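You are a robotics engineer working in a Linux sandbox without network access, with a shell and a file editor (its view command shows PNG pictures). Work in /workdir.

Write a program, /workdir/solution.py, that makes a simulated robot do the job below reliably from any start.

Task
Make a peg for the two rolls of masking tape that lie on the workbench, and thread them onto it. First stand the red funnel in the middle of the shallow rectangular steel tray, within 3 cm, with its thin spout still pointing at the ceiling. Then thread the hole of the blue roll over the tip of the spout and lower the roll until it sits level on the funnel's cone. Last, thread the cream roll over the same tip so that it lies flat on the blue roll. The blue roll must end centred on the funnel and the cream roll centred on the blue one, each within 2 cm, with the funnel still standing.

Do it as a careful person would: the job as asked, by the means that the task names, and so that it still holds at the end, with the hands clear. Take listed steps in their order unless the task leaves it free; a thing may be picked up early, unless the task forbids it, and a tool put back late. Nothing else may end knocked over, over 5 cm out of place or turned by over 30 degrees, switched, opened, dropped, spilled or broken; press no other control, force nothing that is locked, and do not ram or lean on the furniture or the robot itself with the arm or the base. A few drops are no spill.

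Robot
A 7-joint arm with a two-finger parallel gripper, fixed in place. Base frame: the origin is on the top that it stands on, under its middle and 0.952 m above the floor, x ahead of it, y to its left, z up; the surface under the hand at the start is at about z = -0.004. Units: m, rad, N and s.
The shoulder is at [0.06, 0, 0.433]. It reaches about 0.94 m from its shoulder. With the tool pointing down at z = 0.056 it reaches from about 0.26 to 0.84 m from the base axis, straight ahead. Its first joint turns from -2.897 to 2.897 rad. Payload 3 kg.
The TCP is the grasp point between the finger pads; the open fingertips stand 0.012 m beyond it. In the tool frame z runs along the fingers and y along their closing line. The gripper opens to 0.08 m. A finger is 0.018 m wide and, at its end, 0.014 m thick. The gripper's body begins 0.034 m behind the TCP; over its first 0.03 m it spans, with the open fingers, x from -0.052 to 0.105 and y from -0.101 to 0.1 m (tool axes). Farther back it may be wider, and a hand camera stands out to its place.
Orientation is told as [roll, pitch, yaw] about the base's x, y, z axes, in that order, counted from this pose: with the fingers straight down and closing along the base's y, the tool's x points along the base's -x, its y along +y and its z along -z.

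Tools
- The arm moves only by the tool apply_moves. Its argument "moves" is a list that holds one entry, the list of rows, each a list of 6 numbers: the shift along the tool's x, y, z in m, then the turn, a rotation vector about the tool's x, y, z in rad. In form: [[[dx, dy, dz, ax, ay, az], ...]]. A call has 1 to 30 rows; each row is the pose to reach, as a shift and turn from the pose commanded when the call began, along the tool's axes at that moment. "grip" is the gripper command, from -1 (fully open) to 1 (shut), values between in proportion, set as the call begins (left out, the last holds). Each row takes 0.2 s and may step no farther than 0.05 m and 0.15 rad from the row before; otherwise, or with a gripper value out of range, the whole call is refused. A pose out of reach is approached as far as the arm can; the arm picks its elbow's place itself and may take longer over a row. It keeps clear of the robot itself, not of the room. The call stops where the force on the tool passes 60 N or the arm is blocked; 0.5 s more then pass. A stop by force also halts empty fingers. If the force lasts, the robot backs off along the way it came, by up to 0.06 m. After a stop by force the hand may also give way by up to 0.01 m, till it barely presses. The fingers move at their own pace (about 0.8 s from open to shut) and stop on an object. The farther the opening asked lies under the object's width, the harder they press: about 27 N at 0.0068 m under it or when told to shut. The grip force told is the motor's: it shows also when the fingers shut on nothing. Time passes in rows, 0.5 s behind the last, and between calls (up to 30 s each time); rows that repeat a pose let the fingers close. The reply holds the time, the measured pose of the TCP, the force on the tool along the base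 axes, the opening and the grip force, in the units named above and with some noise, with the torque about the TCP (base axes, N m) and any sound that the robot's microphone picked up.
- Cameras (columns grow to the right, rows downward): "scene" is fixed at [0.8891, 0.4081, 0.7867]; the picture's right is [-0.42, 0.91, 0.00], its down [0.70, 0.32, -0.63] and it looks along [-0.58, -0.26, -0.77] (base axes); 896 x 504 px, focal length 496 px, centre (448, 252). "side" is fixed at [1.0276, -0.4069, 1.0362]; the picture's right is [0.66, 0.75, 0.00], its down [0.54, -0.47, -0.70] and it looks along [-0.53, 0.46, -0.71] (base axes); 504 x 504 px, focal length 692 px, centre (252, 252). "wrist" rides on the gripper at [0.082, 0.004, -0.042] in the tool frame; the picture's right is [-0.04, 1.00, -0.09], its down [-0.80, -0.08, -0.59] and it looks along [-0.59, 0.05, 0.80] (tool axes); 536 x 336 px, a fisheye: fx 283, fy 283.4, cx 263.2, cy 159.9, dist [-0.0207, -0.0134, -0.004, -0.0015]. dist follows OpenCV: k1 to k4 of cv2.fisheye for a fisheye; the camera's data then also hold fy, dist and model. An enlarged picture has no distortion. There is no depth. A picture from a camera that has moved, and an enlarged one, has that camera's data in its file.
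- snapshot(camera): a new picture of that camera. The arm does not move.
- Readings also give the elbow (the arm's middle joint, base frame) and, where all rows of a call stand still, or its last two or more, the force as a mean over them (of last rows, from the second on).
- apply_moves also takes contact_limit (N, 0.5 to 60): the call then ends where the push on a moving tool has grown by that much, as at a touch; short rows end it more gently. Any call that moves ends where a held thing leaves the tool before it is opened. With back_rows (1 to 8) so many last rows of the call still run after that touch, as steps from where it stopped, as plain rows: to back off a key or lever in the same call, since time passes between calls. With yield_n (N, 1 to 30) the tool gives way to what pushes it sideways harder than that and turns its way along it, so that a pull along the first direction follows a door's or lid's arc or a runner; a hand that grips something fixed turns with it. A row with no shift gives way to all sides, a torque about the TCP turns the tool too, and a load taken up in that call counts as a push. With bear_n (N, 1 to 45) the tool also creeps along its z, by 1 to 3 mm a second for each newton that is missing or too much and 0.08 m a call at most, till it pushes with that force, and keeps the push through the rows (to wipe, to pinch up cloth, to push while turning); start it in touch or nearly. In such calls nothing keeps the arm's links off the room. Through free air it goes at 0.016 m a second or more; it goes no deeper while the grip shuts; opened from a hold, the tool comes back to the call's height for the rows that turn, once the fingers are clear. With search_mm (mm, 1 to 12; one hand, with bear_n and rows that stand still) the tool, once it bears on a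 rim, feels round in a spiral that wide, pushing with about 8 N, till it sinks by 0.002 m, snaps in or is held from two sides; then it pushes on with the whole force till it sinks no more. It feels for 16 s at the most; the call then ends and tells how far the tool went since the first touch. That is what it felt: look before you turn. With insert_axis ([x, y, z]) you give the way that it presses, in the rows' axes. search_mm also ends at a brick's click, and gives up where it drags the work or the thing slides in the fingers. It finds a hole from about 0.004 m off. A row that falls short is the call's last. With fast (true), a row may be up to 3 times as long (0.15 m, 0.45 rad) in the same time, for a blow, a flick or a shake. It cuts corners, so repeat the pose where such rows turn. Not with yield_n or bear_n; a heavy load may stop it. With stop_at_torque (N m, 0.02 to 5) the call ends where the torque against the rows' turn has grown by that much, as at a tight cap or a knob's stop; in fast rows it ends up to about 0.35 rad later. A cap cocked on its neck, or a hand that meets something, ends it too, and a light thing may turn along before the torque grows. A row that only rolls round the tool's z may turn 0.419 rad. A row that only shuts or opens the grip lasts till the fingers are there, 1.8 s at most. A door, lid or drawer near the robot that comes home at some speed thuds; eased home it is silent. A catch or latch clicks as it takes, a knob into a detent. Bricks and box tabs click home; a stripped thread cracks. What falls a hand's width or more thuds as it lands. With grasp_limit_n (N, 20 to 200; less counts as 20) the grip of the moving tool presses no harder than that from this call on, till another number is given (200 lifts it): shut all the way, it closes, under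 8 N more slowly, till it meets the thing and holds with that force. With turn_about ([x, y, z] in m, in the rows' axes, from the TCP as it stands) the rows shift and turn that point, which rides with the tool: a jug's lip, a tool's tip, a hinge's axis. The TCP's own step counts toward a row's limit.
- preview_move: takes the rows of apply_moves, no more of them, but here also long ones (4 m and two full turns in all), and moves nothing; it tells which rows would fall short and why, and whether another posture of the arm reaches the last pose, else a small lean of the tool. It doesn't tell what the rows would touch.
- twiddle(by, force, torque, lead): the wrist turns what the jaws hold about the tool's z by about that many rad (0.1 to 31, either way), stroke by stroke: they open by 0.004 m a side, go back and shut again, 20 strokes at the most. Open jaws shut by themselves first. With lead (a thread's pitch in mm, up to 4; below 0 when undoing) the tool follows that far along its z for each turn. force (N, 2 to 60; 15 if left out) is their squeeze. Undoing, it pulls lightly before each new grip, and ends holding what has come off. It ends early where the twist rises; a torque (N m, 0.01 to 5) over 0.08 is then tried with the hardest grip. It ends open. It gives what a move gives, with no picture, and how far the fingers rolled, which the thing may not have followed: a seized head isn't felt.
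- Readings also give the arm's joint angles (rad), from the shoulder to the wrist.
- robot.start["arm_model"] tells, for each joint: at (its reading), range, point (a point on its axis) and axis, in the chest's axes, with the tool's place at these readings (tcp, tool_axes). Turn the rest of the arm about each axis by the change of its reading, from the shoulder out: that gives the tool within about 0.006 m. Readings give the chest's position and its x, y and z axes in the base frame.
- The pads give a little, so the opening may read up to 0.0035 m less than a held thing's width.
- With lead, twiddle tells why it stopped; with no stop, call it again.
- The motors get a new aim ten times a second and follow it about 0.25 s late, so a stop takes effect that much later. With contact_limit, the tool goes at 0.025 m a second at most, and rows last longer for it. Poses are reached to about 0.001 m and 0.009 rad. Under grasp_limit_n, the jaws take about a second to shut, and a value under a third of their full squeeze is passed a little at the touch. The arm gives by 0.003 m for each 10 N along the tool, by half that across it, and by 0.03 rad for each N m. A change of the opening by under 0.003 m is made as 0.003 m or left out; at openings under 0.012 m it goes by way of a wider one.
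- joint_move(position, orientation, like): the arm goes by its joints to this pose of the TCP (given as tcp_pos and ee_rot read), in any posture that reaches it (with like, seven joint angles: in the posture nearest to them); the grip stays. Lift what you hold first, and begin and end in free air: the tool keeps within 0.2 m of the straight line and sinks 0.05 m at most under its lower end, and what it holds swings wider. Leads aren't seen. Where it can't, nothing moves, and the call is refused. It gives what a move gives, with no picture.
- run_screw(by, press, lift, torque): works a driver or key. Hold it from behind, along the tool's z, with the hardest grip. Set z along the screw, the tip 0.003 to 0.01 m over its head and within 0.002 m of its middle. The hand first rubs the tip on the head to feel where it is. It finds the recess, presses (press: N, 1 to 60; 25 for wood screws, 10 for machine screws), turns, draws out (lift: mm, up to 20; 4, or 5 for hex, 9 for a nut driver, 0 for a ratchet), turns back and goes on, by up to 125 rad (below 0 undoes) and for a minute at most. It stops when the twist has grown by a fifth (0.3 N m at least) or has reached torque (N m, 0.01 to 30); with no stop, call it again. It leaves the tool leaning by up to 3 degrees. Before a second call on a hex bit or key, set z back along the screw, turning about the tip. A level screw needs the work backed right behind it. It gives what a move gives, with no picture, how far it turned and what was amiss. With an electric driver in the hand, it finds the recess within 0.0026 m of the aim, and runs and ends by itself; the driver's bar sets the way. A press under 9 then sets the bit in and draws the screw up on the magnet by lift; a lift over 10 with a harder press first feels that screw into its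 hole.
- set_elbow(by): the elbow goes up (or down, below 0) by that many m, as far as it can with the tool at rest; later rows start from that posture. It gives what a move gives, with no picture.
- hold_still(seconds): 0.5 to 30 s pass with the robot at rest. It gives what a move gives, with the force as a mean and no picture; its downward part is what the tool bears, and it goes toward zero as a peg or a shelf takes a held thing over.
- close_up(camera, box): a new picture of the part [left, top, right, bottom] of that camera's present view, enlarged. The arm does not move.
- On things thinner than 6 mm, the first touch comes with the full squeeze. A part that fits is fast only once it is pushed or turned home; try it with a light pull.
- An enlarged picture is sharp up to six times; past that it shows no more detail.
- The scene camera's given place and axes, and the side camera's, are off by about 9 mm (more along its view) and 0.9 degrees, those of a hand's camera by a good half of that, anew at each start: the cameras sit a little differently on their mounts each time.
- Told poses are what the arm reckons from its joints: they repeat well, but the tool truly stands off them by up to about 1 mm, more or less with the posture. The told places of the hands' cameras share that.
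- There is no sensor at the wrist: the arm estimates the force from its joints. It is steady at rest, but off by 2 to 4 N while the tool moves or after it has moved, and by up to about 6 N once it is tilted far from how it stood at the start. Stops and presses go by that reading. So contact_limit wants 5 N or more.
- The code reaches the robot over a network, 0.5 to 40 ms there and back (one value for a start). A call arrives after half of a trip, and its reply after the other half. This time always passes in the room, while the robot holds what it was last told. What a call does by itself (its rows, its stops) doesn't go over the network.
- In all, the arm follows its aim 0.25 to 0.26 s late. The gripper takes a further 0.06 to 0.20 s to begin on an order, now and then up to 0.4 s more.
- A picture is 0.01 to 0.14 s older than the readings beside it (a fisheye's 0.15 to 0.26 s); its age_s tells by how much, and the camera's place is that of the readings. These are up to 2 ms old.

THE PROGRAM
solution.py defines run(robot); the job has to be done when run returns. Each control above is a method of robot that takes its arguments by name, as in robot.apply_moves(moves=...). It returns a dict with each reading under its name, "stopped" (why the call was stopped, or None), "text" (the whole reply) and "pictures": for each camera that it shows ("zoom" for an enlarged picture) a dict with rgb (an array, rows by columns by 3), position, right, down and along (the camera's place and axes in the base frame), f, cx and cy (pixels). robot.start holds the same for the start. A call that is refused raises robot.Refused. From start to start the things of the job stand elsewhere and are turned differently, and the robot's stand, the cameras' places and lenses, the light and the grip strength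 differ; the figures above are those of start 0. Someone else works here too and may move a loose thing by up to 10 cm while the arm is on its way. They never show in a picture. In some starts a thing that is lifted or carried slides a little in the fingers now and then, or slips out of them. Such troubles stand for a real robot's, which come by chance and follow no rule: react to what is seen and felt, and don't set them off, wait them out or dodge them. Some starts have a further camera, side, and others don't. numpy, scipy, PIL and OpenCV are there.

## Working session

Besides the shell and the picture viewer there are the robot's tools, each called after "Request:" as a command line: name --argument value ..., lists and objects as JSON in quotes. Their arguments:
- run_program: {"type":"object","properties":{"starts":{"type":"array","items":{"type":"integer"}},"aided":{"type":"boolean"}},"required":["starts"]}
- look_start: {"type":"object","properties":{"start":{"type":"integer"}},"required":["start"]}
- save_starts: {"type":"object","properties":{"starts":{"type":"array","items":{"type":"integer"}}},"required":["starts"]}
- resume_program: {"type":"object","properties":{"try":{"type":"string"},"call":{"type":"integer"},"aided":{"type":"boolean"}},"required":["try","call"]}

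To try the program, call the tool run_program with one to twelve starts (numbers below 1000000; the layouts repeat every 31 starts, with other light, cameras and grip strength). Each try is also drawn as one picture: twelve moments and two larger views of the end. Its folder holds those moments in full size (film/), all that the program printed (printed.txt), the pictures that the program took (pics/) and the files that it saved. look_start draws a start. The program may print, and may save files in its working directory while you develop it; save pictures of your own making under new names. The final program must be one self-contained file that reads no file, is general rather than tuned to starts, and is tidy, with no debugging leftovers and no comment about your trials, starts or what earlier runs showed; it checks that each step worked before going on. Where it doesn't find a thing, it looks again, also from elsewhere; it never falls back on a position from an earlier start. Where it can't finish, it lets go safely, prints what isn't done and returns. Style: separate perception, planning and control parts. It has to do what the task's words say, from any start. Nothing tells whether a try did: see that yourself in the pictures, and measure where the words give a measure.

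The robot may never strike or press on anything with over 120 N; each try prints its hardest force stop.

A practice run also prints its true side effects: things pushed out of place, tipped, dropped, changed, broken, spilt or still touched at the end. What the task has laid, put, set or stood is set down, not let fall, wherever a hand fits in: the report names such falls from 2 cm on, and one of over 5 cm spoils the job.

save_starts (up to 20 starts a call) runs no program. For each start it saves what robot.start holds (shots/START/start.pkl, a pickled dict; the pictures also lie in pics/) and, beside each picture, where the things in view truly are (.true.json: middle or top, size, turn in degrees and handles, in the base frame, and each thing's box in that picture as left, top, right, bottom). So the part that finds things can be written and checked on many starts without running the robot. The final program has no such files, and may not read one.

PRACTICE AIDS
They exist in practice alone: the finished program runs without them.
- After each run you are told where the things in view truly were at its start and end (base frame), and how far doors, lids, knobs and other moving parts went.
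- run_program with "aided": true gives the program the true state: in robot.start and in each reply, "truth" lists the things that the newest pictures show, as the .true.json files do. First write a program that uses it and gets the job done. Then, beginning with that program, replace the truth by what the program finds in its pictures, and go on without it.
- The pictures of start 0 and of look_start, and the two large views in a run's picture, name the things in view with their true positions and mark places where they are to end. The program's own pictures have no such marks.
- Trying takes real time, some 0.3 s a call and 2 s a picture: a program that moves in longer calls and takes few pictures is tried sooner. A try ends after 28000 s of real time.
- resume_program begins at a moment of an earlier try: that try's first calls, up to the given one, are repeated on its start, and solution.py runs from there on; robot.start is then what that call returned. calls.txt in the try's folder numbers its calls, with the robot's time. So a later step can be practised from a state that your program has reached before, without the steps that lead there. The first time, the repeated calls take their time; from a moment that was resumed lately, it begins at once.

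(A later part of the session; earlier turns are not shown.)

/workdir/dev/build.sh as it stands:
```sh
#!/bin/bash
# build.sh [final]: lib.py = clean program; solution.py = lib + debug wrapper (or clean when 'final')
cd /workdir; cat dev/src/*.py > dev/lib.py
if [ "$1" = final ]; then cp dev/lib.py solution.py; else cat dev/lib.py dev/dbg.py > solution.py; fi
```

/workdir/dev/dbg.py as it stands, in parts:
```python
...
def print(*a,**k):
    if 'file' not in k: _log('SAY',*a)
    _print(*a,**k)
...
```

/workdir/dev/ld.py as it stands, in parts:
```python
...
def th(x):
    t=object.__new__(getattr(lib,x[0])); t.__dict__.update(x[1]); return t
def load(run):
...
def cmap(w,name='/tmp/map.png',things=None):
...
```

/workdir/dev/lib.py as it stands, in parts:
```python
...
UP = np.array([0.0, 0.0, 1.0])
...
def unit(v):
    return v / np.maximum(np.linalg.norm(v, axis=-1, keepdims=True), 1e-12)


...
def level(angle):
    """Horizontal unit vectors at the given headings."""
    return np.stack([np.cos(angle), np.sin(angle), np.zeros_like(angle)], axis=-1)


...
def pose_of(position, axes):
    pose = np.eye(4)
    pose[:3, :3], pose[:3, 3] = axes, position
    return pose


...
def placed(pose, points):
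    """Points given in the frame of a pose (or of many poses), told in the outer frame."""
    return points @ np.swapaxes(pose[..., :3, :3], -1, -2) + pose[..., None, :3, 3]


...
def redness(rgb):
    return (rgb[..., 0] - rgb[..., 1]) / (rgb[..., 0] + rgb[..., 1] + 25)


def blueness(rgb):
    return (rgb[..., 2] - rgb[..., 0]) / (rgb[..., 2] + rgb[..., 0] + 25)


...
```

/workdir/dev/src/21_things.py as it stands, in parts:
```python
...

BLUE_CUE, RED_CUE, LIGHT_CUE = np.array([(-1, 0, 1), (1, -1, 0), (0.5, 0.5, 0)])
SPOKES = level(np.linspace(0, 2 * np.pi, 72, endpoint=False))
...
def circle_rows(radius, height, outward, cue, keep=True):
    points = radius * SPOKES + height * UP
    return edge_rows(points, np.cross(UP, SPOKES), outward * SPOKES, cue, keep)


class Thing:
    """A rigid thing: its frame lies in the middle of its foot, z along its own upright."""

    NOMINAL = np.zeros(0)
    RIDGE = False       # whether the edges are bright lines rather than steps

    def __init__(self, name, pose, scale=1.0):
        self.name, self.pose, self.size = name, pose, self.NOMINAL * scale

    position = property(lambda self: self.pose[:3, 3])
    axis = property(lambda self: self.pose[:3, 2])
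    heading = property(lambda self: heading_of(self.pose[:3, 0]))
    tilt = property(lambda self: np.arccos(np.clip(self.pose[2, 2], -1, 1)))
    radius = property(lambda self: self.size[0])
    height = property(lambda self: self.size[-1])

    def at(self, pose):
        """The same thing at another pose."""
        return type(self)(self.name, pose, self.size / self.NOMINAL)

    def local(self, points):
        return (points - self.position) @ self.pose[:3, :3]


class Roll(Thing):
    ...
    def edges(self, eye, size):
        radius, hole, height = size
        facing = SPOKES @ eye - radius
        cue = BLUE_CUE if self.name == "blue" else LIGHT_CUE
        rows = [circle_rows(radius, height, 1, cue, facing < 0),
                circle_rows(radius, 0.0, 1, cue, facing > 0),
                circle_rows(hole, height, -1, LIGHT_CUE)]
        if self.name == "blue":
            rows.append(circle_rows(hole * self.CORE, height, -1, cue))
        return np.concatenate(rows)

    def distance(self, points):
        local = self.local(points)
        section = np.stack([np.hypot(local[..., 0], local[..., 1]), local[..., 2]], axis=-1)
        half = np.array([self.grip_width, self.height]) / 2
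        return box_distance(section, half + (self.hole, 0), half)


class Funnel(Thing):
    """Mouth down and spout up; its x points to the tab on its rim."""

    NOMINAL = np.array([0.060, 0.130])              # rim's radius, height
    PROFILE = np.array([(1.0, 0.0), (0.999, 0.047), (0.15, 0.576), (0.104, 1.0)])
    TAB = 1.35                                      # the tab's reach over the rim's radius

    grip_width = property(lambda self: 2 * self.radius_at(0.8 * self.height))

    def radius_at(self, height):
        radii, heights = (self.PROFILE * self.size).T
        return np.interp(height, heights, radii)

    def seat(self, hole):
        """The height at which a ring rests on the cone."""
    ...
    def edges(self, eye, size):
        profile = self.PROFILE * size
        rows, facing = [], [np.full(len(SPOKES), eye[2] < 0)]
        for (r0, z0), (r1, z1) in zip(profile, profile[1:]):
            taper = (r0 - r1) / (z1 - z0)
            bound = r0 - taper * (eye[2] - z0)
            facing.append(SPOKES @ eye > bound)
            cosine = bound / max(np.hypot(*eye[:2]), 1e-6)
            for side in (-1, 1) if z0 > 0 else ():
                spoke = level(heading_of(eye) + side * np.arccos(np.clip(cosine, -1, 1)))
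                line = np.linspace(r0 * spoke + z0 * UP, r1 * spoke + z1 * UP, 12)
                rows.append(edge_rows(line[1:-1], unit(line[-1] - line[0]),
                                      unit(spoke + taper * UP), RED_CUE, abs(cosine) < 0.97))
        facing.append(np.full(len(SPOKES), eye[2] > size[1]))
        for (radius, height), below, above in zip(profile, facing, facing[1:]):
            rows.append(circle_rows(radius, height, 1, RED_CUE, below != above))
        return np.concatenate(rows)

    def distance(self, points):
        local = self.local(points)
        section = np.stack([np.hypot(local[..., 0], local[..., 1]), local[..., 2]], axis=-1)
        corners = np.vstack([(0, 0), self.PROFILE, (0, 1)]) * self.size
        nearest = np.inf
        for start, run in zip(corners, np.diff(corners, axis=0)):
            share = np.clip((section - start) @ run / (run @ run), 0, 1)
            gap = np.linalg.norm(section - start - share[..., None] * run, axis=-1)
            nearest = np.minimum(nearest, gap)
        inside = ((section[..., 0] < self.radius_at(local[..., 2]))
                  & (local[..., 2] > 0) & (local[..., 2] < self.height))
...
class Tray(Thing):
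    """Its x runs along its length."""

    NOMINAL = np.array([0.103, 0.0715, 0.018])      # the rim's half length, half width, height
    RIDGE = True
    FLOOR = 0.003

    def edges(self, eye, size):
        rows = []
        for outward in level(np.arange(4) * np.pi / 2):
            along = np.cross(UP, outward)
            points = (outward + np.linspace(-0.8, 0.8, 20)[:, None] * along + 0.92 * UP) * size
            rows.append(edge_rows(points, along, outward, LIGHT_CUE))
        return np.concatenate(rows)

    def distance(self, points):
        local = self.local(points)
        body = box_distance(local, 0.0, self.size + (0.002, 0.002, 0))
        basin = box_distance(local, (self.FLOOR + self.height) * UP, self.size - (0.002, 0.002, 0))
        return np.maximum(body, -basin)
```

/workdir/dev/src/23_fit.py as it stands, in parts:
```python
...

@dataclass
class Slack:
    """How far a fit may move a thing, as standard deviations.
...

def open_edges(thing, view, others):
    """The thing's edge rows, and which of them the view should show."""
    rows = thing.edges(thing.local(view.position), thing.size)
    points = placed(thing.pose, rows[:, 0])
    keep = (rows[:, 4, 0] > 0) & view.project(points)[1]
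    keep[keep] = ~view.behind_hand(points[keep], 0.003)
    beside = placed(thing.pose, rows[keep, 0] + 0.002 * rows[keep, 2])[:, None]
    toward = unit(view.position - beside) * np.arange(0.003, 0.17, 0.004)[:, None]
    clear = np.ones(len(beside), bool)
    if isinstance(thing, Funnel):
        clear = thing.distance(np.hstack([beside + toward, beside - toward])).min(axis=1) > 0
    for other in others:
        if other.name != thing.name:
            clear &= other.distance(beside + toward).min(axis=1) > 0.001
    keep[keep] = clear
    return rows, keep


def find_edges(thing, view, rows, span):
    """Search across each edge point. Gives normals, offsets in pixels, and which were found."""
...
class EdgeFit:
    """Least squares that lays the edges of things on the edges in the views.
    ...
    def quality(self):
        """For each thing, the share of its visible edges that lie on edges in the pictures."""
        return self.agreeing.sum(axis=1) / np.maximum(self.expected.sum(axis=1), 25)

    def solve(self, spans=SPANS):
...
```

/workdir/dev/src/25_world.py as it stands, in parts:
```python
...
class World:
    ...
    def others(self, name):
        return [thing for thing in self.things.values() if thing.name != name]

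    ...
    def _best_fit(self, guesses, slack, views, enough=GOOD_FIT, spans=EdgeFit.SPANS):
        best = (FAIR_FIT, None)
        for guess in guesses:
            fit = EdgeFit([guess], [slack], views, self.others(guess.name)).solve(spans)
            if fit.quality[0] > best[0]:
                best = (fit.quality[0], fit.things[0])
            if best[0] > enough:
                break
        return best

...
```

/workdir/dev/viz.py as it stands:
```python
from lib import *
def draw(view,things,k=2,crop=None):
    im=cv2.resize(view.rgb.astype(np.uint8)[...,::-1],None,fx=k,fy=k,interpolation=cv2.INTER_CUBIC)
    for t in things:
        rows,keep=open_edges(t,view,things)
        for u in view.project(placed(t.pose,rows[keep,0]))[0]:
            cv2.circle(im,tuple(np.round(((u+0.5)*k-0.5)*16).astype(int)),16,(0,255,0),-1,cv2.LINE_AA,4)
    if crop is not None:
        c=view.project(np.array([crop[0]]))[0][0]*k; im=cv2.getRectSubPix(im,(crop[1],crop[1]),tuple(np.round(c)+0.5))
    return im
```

```bash
cd /workdir && grep -v '^ \|^Trace\|^$' runs/010_start0/log.txt | head -30 | cut -c1-210; echo; sed -n 5,50p runs/010_start8/log.txt | cut -c1-190
```

```text
[53] measure v23 q0.94 0.4s funnel [685.6 183.4  -3.6] tilt 0.0 ERR [1.9 0.8 0.7] tilt 0 dyaw 2 [ 62.1 134.5]
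[53] measure v23 q0.96 0.2s tray [498.5  72.5  -3.6] tilt 0.0 [106.2  73.9  18.6]
[53] measure v23 q1.00 0.4s blue [229.3 118.4  -3.6] tilt 0.0 ERR [ 0.3 -0.6  0.8] tilt 0 [60.4 40.8 26.8]
[53] measure v23 q0.95 0.3s cream [198.3 -59.6  -3.6] tilt 0.0 ERR [ 1.3 -0.6  0.9] tilt 0 [60.5 40.9 26.9]
[53] calibrate True 8 [ 6.4  1.9  3.6 10.   6.4  1.3] bench -3.6 6.4s
[53] plan funnel 0.7s cost 0.07 head -63->-64 lean 45 zmax 0.14 zmid 0.14 q [ 0.4  0.9  0.   1.7 -1.1  0.9 -0.8]
[66] follow_resting v24 q0.96 0.1s funnel [684.1 183.6  -3.2] tilt 0.0 ERR [0.5 1.  1. ] tilt 0 dyaw 2 
[68]   #65 apply_moves {'grip': -0.25} [0.6852, 0.1828, 0.2261] F [1.9, -0.6, 0.6] w 0.0499 0.1  [] 
[70] follow_resting v25 q0.93 0.1s funnel [683.9 184.1  -3.1] tilt 0.0 ERR [0.2 1.5 1.2] tilt 0 dyaw 2 
[72]   #69 apply_moves {'grip': 1.0} [0.6844, 0.1844, 0.1063] F [2.9, -0.8, 1.7] w 0.0177 26.5  [] 
[74] follow_held v26 q0.96 0.0s funnel [683.  184.2  32.4] tilt 0.3 ERR [-0.8  1.   1.7] tilt 0 dyaw 3 
[74] plan funnel 0.1s cost 0.06 head -62->-63 lean 45 zmax 0.14 zmid 0.14 q [ 0.4  0.8  0.   1.7 -1.1  1.  -0.8]
[77] follow_held v27 q0.84 0.1s funnel [502.3  72.9  15.4] tilt 2.2 ERR [ 1.4 -1.3  1.1] tilt 1 dyaw 2 
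[77] follow_resting v27 q0.98 0.1s tray [381.   12.7  -3.5] tilt 0.0 ERR [0.  0.7 0.7] tilt 0 
[80] follow_held v28 q0.95 0.0s funnel [381.3  12.7  22.9] tilt 0.6 ERR [ 2.1 -1.5  1. ] tilt 2 dyaw 1 
[80] follow_resting v28 q0.93 0.1s tray [261.7 -46.2  -3.4] tilt 0.0 ERR [ 0.7 -0.2  0.9] tilt 0 
[85]   #76 apply_moves {} [0.2897, -0.0269, 0.1487] F [4.6, -0.2, 1.1] w 0.0162 27.2  [] 
[85] SAY funnel: the arm fell short
[86]   #77 apply_moves {'grip': -0.16} [0.2894, -0.027, 0.1485] F [4.4, 0.3, 1.1] w 0.0461 0.1  [] 
[87]   #78 apply_moves {} [0.2894, -0.0269, 0.1485] F [4.4, 0.2, 1.1] w 0.0461 0.1  [] 
[87] SAY Traceback (most recent call last):
<run_path>.Setback: the arm fell short
During handling of the above exception, another exception occurred:
<run_path>.Setback: the arm fell short
[87] END funnel [381.3  12.7  22.9] tilt 0.6 ERR [97.1 45.5 14. ] tilt 8 dyaw 2
[87] END tray [261.7 -46.2  -3.4] tilt 0.0 ERR [ 0.7 -0.2  0.9] tilt 0
[87] END blue [229.3 118.4  -3.6] tilt 0.0 ERR [ 7.3 -3.6  0.8] tilt 0
[87] END cream [198.3 -59.6  -3.6] tilt 0.0 ERR [63.3 32.4  0.9] tilt 0
[87] real 96s

[53] calibrate True 8 [ 3.9  0.5 -7.3 -2.5  0.3  1. ] bench -8.5 6.4s
[53] plan funnel 0.6s cost 0.06 head -30->-69 lean 15 zmax 0.12 zmid 0.12 q [ 0.7  1.  -0.   1.6 -0.5  0.6 -1.6]
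[67] follow_resting v24 q0.92 0.1s funnel [617.1 420.6  -7.9] tilt 0.0 ERR [ 0.2 -0.3 -0.7] tilt 0 dyaw 3 
[68]   #65 apply_moves {'grip': -0.25} [0.6185, 0.422, 0.2071] F [-0.1, -0.7, 0.3] w 0.0499 0.1  [] 
[70] follow_resting v25 q0.96 0.1s funnel [616.8 420.4  -7.7] tilt 0.0 ERR [-0.1 -0.5 -0.5] tilt 0 dyaw 3 
[73]   #69 apply_moves {'grip': 1.0} [0.6169, 0.4204, 0.0874] F [0.9, -0.1, 2.0] w 0.0161 29.1  [] 
[75] follow_held v26 q0.98 0.0s funnel [615.7 419.9  28. ] tilt 1.1 ERR [-2.2  0.4  0.1] tilt 0 dyaw 3 
[75] plan funnel 0.1s cost 0.06 head -30->-69 lean 14 zmax 0.12 zmid 0.12 q [ 0.7  0.9  0.   1.6 -0.5  0.6 -1.6]
[78] follow_held v27 q0.97 0.0s funnel [482.3 179.8  29.3] tilt 0.9 ERR [-0.9  0.9 -1.4] tilt 1 dyaw 3 
[78] follow_resting v27 q1.00 0.0s tray [482.5 179.7  -8.2] tilt 0.0 ERR [-0.5  0.7 -1.8] tilt 0 
[80] follow_held v28 q0.95 0.0s funnel [482.2 179.9  19.7] tilt 0.5 ERR [-1.9  1.1 -1.2] tilt 0 dyaw 3 
[80] follow_resting v28 q0.98 0.0s tray [482.2 179.5  -8. ] tilt 0.0 ERR [-0.8  0.5 -1.6] tilt 0 
[84]   #77 apply_moves {'contact_limit': 5} [0.4846, 0.1788, 0.0913] F [-0.7, 1.1, 0.6] w 0.0161 28.5 stopped in row 15: the force on the tool changed by as much as was ask [] 
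[85]   #78 apply_moves {'grip': -0.15} [0.4846, 0.1788, 0.0912] F [-0.6, 1.1, 0.5] w 0.046 0.0  [] 
[90]   #81 apply_moves {'grip': -1.0} [0.4838, 0.1778, 0.3901] F [-1.8, 0.9, 2.1] w 0.08 0.1  [] 
[97] find_anyhow v30 q0.96 0.1s funnel [484.3 178.8  -6.9] tilt 2.8 ERR [-1.1  2.6 -3.8] tilt 0 dyaw 3 
[97] follow_resting v30 q1.00 0.0s tray [483.3 179.3  -8. ] tilt 0.0 
[97] find_anyhow v30 q1.00 0.1s tray [483.3 179.3  -8. ] tilt 0.0 
[97] plan blue 0.3s cost 1.35 head -120->-165 lean 50 zmax 0.16 zmid 0.10 q [ 0.4  0.8 -0.   2.4 -0.7  0.9 -0. ]
[103] follow_resting v31 q1.00 0.0s blue [301.8  66.7  -8. ] tilt 0.0 ERR [-0.2  0.7 -1. ] tilt 0 
[105]   #93 apply_moves {'grip': -0.25} [0.3442, 0.0475, 0.134] F [-0.7, -0.1, 4.0] w 0.0499 0.1  [] 
[107] follow_resting v32 q1.00 0.0s blue [301.5  66.9  -8. ] tilt 0.0 ERR [-0.5  0.9 -0.9] tilt 0 
[109]   #97 apply_moves {'grip': 1.0} [0.3425, 0.0471, 0.0155] F [-1.7, -0.6, 4.0] w 0.0161 38.3  [] 
[111] follow_held v33 q1.00 0.0s blue [301.5  66.4  25.8] tilt 0.4 ERR [-0.5  0.3 -1.2] tilt 0 
[111] plan blue 0.2s cost 1.23 head -120->-165 lean 50 zmax 0.16 zmid 0.10 q [ 0.4  0.7 -0.   2.4 -0.6  0.9 -0. ]
[114] follow_held v34 q1.00 0.0s blue [484.5 179.6 139. ] tilt 0.0 ERR [-0.5  1.6 -1. ] tilt 0 
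[114] follow_resting v34 q0.85 0.0s funnel [483.6 180.5  -6.9] tilt 2.8 ERR [-1.8  4.3 -3.8] tilt 0 dyaw 3 
[117] follow_held v35 q0.99 0.0s blue [483.3 182.1  49.3] tilt 0.3 ERR [-0.7  1.1 -1.7] tilt 0 
[117] follow_resting v35 q1.00 0.1s funnel [484.  180.9  -6.8] tilt 0.0 ERR [ 6.5 -6.5 -3.6] tilt 0 dyaw 72 
[121]   #105 apply_moves {'contact_limit': 5} [0.4989, 0.1386, 0.0566] F [0.5, 0.6, 2.9] w 0.0161 37.7 stopped in row 10: the force on the tool changed by as much as was ask [] 
[122]   #106 apply_moves {'grip': 0.45} [0.4989, 0.1386, 0.0566] F [0.8, 0.7, 2.3] w 0.0221 0.0  [] 
[128]   #109 apply_moves {'grip': -1.0} [0.4994, 0.1379, 0.39] F [0.6, 1.9, 2.8] w 0.0796 0.0  [] 
[135] find_anyhow v37 q1.00 0.1s blue [482.5 185.7  27.1] tilt 8.4 ERR [ 0.3  0.1 -2. ] tilt 8 
[135] follow_resting v37 q0.99 0.0s tray [483.6 180.   -7.8] tilt 0.0 ERR [ 0.6  0.  -1.5] tilt 0 
[135] find_anyhow v37 q0.99 0.1s tray [483.6 180.   -7.8] tilt 0.0 ERR [ 0.6  0.  -1.5] tilt 0 
[135] find_anyhow v37 q0.55 0.4s funnel None 
[135] plan cream 0.3s cost 0.76 head 135->165 lean 50 zmax 0.16 zmid 0.05 q [-0.2  0.9 -0.   2.   0.5  1.1  0.1]
[141] follow_resting v38 q1.00 0.0s cream [417.2 -31.8  -8.7] tilt 0.0 ERR [ 1.2  1.2 -1.6] tilt 0 
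[142]   #121 apply_moves {'grip': -0.25} [0.4517, -0.0007, 0.1346] F [-1.0, 0.4, 0.1] w 0.0496 0.1  [] 
[144] follow_resting v39 q1.00 0.0s cream [417.1 -31.6  -8.9] tilt 0.0 ERR [ 1.1  1.4 -1.8] tilt 0 
[147]   #125 apply_moves {'grip': 1.0} [0.4515, -0.0019, 0.0148] F [-0.3, -0.4, 1.2] w 0.0184 38.3  [] 
[149] follow_held v40 q0.94 0.0s cream [418.7 -31.   25.9] tilt 0.2 ERR [ 0.7  1.  -2. ] tilt 0 
[149] plan cream 0.2s cost 1.37 head 135->165 lean 50 zmax 0.16 zmid 0.06 q [ 0.1  0.8 -0.2  2.1  0.7  1.2  0.1]
[152] follow_held v41 q0.95 0.0s cream [484.2 183.1 139. ] tilt 0.2 ERR [ 0.3  1.1 -1.9] tilt 0 
[152] follow_resting v41 q0.55 0.0s funnel None 
[152] SAY cream: the funnel is not where it was
```

View /workdir/runs/010_start0/film.png

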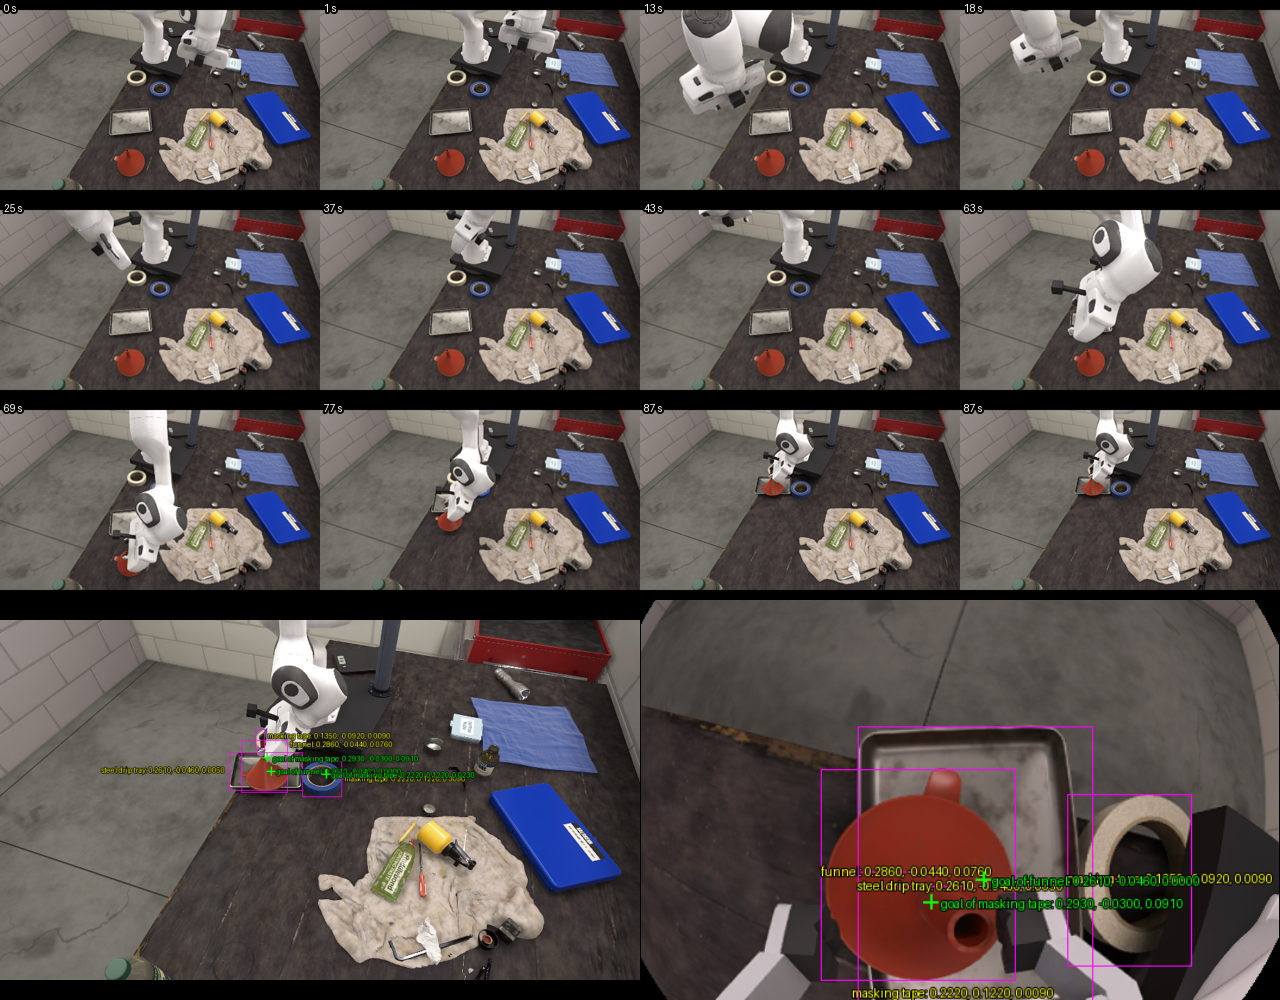

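```bash
cd /workdir
python - <<'EOF'
import sys; sys.path.insert(0,'/workdir/dev')
from ld import *
from viz import draw
d,V,w,P=load('010_start8'); print(len(V))
p=np.array([0.483,0.183,0.04])
T=lambda i:[th(x) for x in d['plans'][i].values()]
ims=[draw(V[i],t,4,(p,380)) for i,t in((29,T(2)),(30,T(2)),(36,T(4)),(37,T(4)),(len(V)-2,[]),(len(V)-1,[]))]+[draw(V[i],[],1.2,(p,380)) for i in (35,41)]
cv2.imwrite('/tmp/a.png',np.vstack([np.hstack(ims[:4]),np.hstack(ims[4:])]))
EOF
```

```text
68
```

View /tmp/a.png

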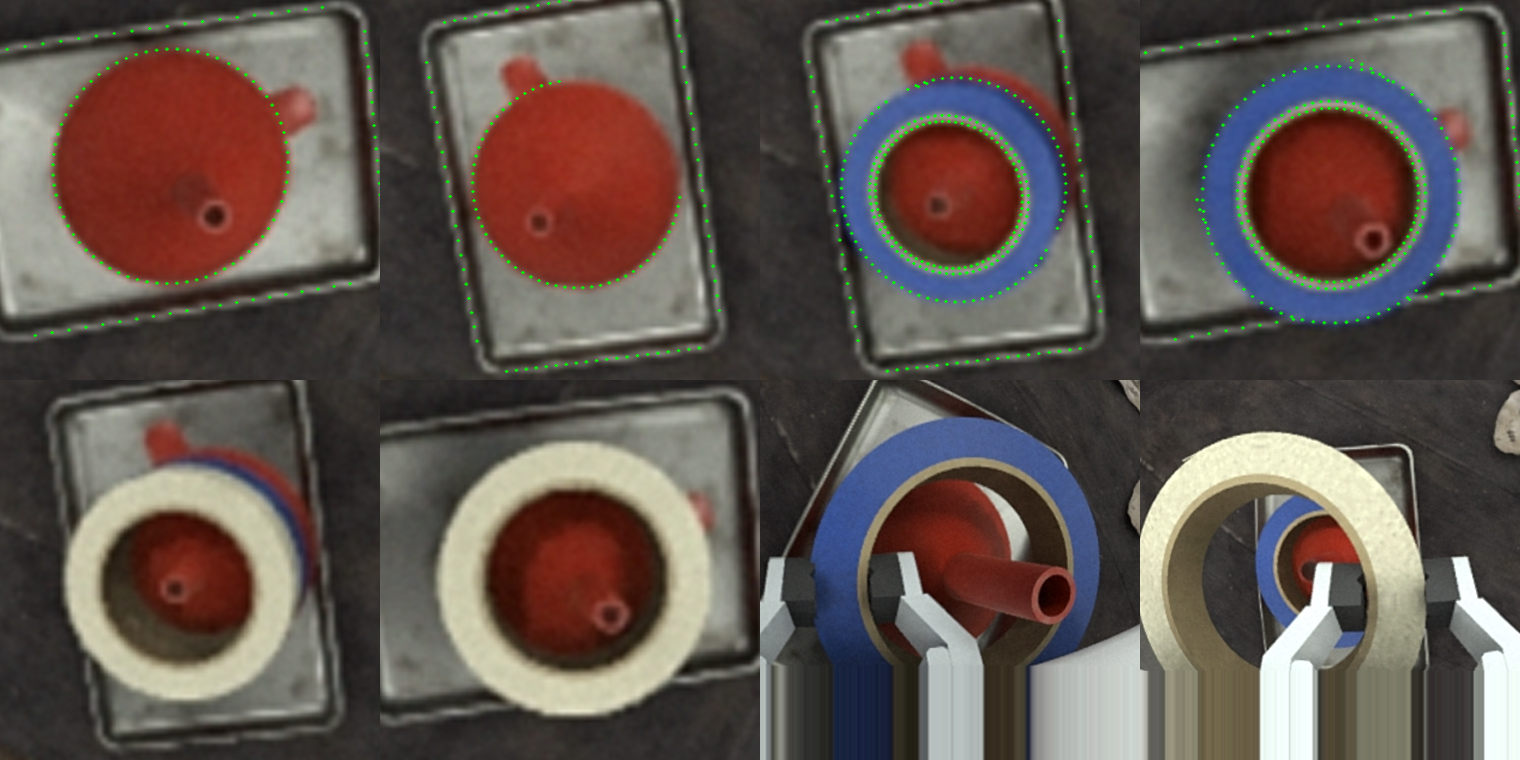

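```bash
cd /workdir && python - <<'EOF'
def sub(p,*pairs):
    p='dev/src/'+p; s=open(p).read()
    for a,b in zip(pairs[::2],pairs[1::2]):
        assert s.count(a)==1,(p,a,s.count(a)); s=s.replace(a,b)
    open(p,'w').write(s)
open('dev/ed.py','w').write('''def sub(p,*pairs):
    p='/workdir/dev/src/'+p if not p.startswith('/') else p; s=open(p).read()
    for a,b in zip(pairs[::2],pairs[1::2]):
        assert s.count(a)==1,(p,a,s.count(a)); s=s.replace(a,b)
    open(p,'w').write(s)
''')
sub('21_things.py',
"""BLUE_CUE, RED_CUE, LIGHT_CUE = np.array([(-1, 0, 1), (1, -1, 0), (0.5, 0.5, 0)])""",
"""BLUE_CUE, RED_CUE, LIGHT_CUE = np.array([(-1, 0, 1), (1, -1, 0), (0.5, 0.5, 0)])""",
"""        return np.concatenate(rows)

    def distance(self, points):
        local = self.local(points)
        section = np.stack([np.hypot(local[..., 0], local[..., 1]), local[..., 2]], axis=-1)
        half""","""        return np.concatenate(rows)

    def face(self):
        return (self.radius - 0.42 * self.grip_width) * SPOKES[::3] + self.height * UP

    def has_colour(self, rgb):
        if self.name == "blue":
            return blueness(rgb) > 0.12
        return (np.abs(blueness(rgb) + 0.11) < 0.15) & (redness(rgb) < 0.12) & (rgb[..., 1] > 60)

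    def distance(self, points):
        local = self.local(points)
        section = np.stack([np.hypot(local[..., 0], local[..., 1]), local[..., 2]], axis=-1)
        half""",
"""    TAB = 1.35                                      # the tab's reach over the rim's radius
""","""    TAB, BORE = 1.35, 0.076                         # reach of the tab and bore of the tip, in radii
""",
"""            rows.append(circle_rows(radius, height, 1, RED_CUE, below != above))
        return np.concatenate(rows)
""","""            rows.append(circle_rows(radius, height, 1, RED_CUE, below != above))
        rows[-1] = rows[-1][::3]
        rows.append(circle_rows(self.BORE * size[0], size[1], -1, LIGHT_CUE,
                                unit(eye - size[1] * UP)[2] > 0.6)[::3])
        return np.concatenate(rows)

    def face(self):
        heights = self.height * np.linspace(0.1, 0.9, 24)[:, None]
        return 0.8 * self.radius_at(heights) * level(2.4 * np.arange(24)) + heights * UP

    def has_colour(self, rgb):
        return redness(rgb) > 0.14
""",
"    FLOOR = 0.003","    FLOOR = 0.004",
"""        return np.concatenate(rows)

    def distance(self, points):
        local = self.local(points)
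        body""","""        return np.concatenate(rows)

    def face(self):
        return (0.8 * SPOKES[::3] + 0.2 * UP) * self.size

    def has_colour(self, rgb):
        return (np.abs(redness(rgb)) < 0.12) & (np.abs(blueness(rgb)) < 0.2)

    def distance(self, points):
        local = self.local(points)
        body""",
'''    """A rigid thing: its frame lies in the middle of its foot, z along its own upright."""''',
'''    """A rigid thing: its frame lies in the middle of its foot, z along its own upright.

    Each kind tells, in that frame, its edges as seen from an eye and some points of its face;
    also which colours it may have, and its signed distance from points in the base frame.
    """''')
sub('23_fit.py',
"""def open_edges(thing, view, others):""",'''def unhidden(points, view, others):
    """Which points none of the other things hide."""
    lines = points[:, None] + unit(view.position - points)[:, None] * SIGHT_STEPS
    clear = np.ones(len(points), bool)
    for other in others:
        clear &= other.distance(lines).min(axis=1) > 0.001
    return clear


def colour_share(thing, views, others):
    """The share of the thing's visible face that has the right colour in the views."""
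    points, right = placed(thing.pose, thing.face()), [True]
    for view in views:
        colours, shown = view.colours(points)
        right.extend(thing.has_colour(colours)[shown & unhidden(points, view, others)])
    return np.mean(right)


def open_edges(thing, view, others):''',
"""    beside = placed(thing.pose, rows[keep, 0] + 0.002 * rows[keep, 2])[:, None]
    toward = unit(view.position - beside) * np.arange(0.003, 0.17, 0.004)[:, None]
    clear = np.ones(len(beside), bool)
    if isinstance(thing, Funnel):
        clear = thing.distance(np.hstack([beside + toward, beside - toward])).min(axis=1) > 0
    for other in others:
        if other.name != thing.name:
            clear &= other.distance(beside + toward).min(axis=1) > 0.001
    keep[keep] = clear
""","""    beside = placed(thing.pose, rows[keep, 0] + 0.002 * rows[keep, 2])
    clear = unhidden(beside, view, [other for other in others if other.name != thing.name])
    if isinstance(thing, Funnel):
        line = unit(view.position - beside)[:, None] * np.vstack([SIGHT_STEPS, -SIGHT_STEPS])
        red_on_red = thing.distance(beside[:, None] + line).min(axis=1) <= 0
        clear &= ~(red_on_red & (rows[keep, 3] == RED_CUE).all(axis=1))
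    keep[keep] = clear
""",
"""@dataclass
class Slack:""","""SIGHT_STEPS = np.arange(0.003, 0.17, 0.004)[:, None]


@dataclass
class Slack:""")
sub('25_world.py',
"""            if fit.quality[0] > best[0]:
""","""            if fit.quality[0] > best[0] and colour_share(fit.things[0], views, fit.others) > 0.6:
""")
EOF
dev/build.sh; python - <<'EOF'
import sys; sys.path.insert(0,'/workdir/dev')
from ld import *
from viz import draw
d,V,w,P=load('010_start8')
T=lambda i:{k:th(x) for k,x in d['plans'][i].items()}
ims=[]
for vs,i in(((29,30),2),((36,37),4)):
    w.things=T(i); f=w.things['funnel']
    for dx in (0,0.005,0.01):
        g=f.at(pose_of(f.position+(0,dx,0.003),np.eye(3)))
        fit=EdgeFit([g],[Slack(shift=(0.03,0.03,0.01),turn=(0.15,0.15,0))],[V[k] for k in vs],w.others('funnel')).solve(); t=fit.things[0]
        print(fit.quality,fit.expected,t.position*1000,np.degrees(t.tilt))
    ims+=[draw(V[k],[t]+w.others('funnel'),4,(t.position+0.04*UP,330)) for k in vs]
cv2.imwrite('/tmp/a.png',np.hstack(ims))
for v in (26,27,28):
    w.things=T(1); g=w.things['funnel']; g=g.at(V[v].tool@np.linalg.inv(V[26].tool)@g.pose)
    for b in (0.07,0.076,0.082):
        Funnel.BORE=b
        fit=EdgeFit([g],[Slack(shift=(0.005,0.001,0.005),turn=(0.01,0.1,0.01),frame=V[v].tool)],[V[v]]).solve(); t=fit.things[0]
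        rows,keep=open_edges(t,V[v],[]); n,o,f,_=find_edges(t,V[v],rows[-24:],0.002); print(v,b,keep[-24:].sum(),o.mean().round(2),fit.quality,t.position*1000,np.degrees(t.tilt).round(1))
EOF
```

```text
[0.896] [[72. 72.]] [484.436 178.494  -7.338] 0.41159236247595204
[0.896] [[72. 72.]] [484.436 178.498  -7.359] 0.45678297485710123
[0.718] [[90. 80.]] [484.276 178.824  -6.23 ] 7.129671245770539
[0.455] [[53. 24.]] [481.614 191.043   0.724] 6.4026589230925115
[0.573] [[51. 24.]] [481.792 190.471  -1.959] 0.37104349025783423
[0.481] [[53. 24.]] [481.523 190.837   7.193] 0.5279295014104477
26 0.07 0 -4.24 [0.983] [615.653 419.742  27.995] 1.3
26 0.076 0 -3.68 [0.983] [615.653 419.742  27.995] 1.3
26 0.082 0 -2.81 [0.983] [615.653 419.742  27.995] 1.3
27 0.07 0 -3.02 [0.983] [482.265 179.79   29.331] 0.9
27 0.076 0 -2.21 [0.983] [482.265 179.79   29.331] 0.9
27 0.082 0 -1.73 [0.983] [482.265 179.79   29.331] 0.9
28 0.07 0 -3.79 [0.95] [482.216 179.865  19.707] 0.5
28 0.076 0 -3.06 [0.95] [482.216 179.865  19.707] 0.5
28 0.082 0 -2.24 [0.95] [482.216 179.865  19.707] 0.5
```

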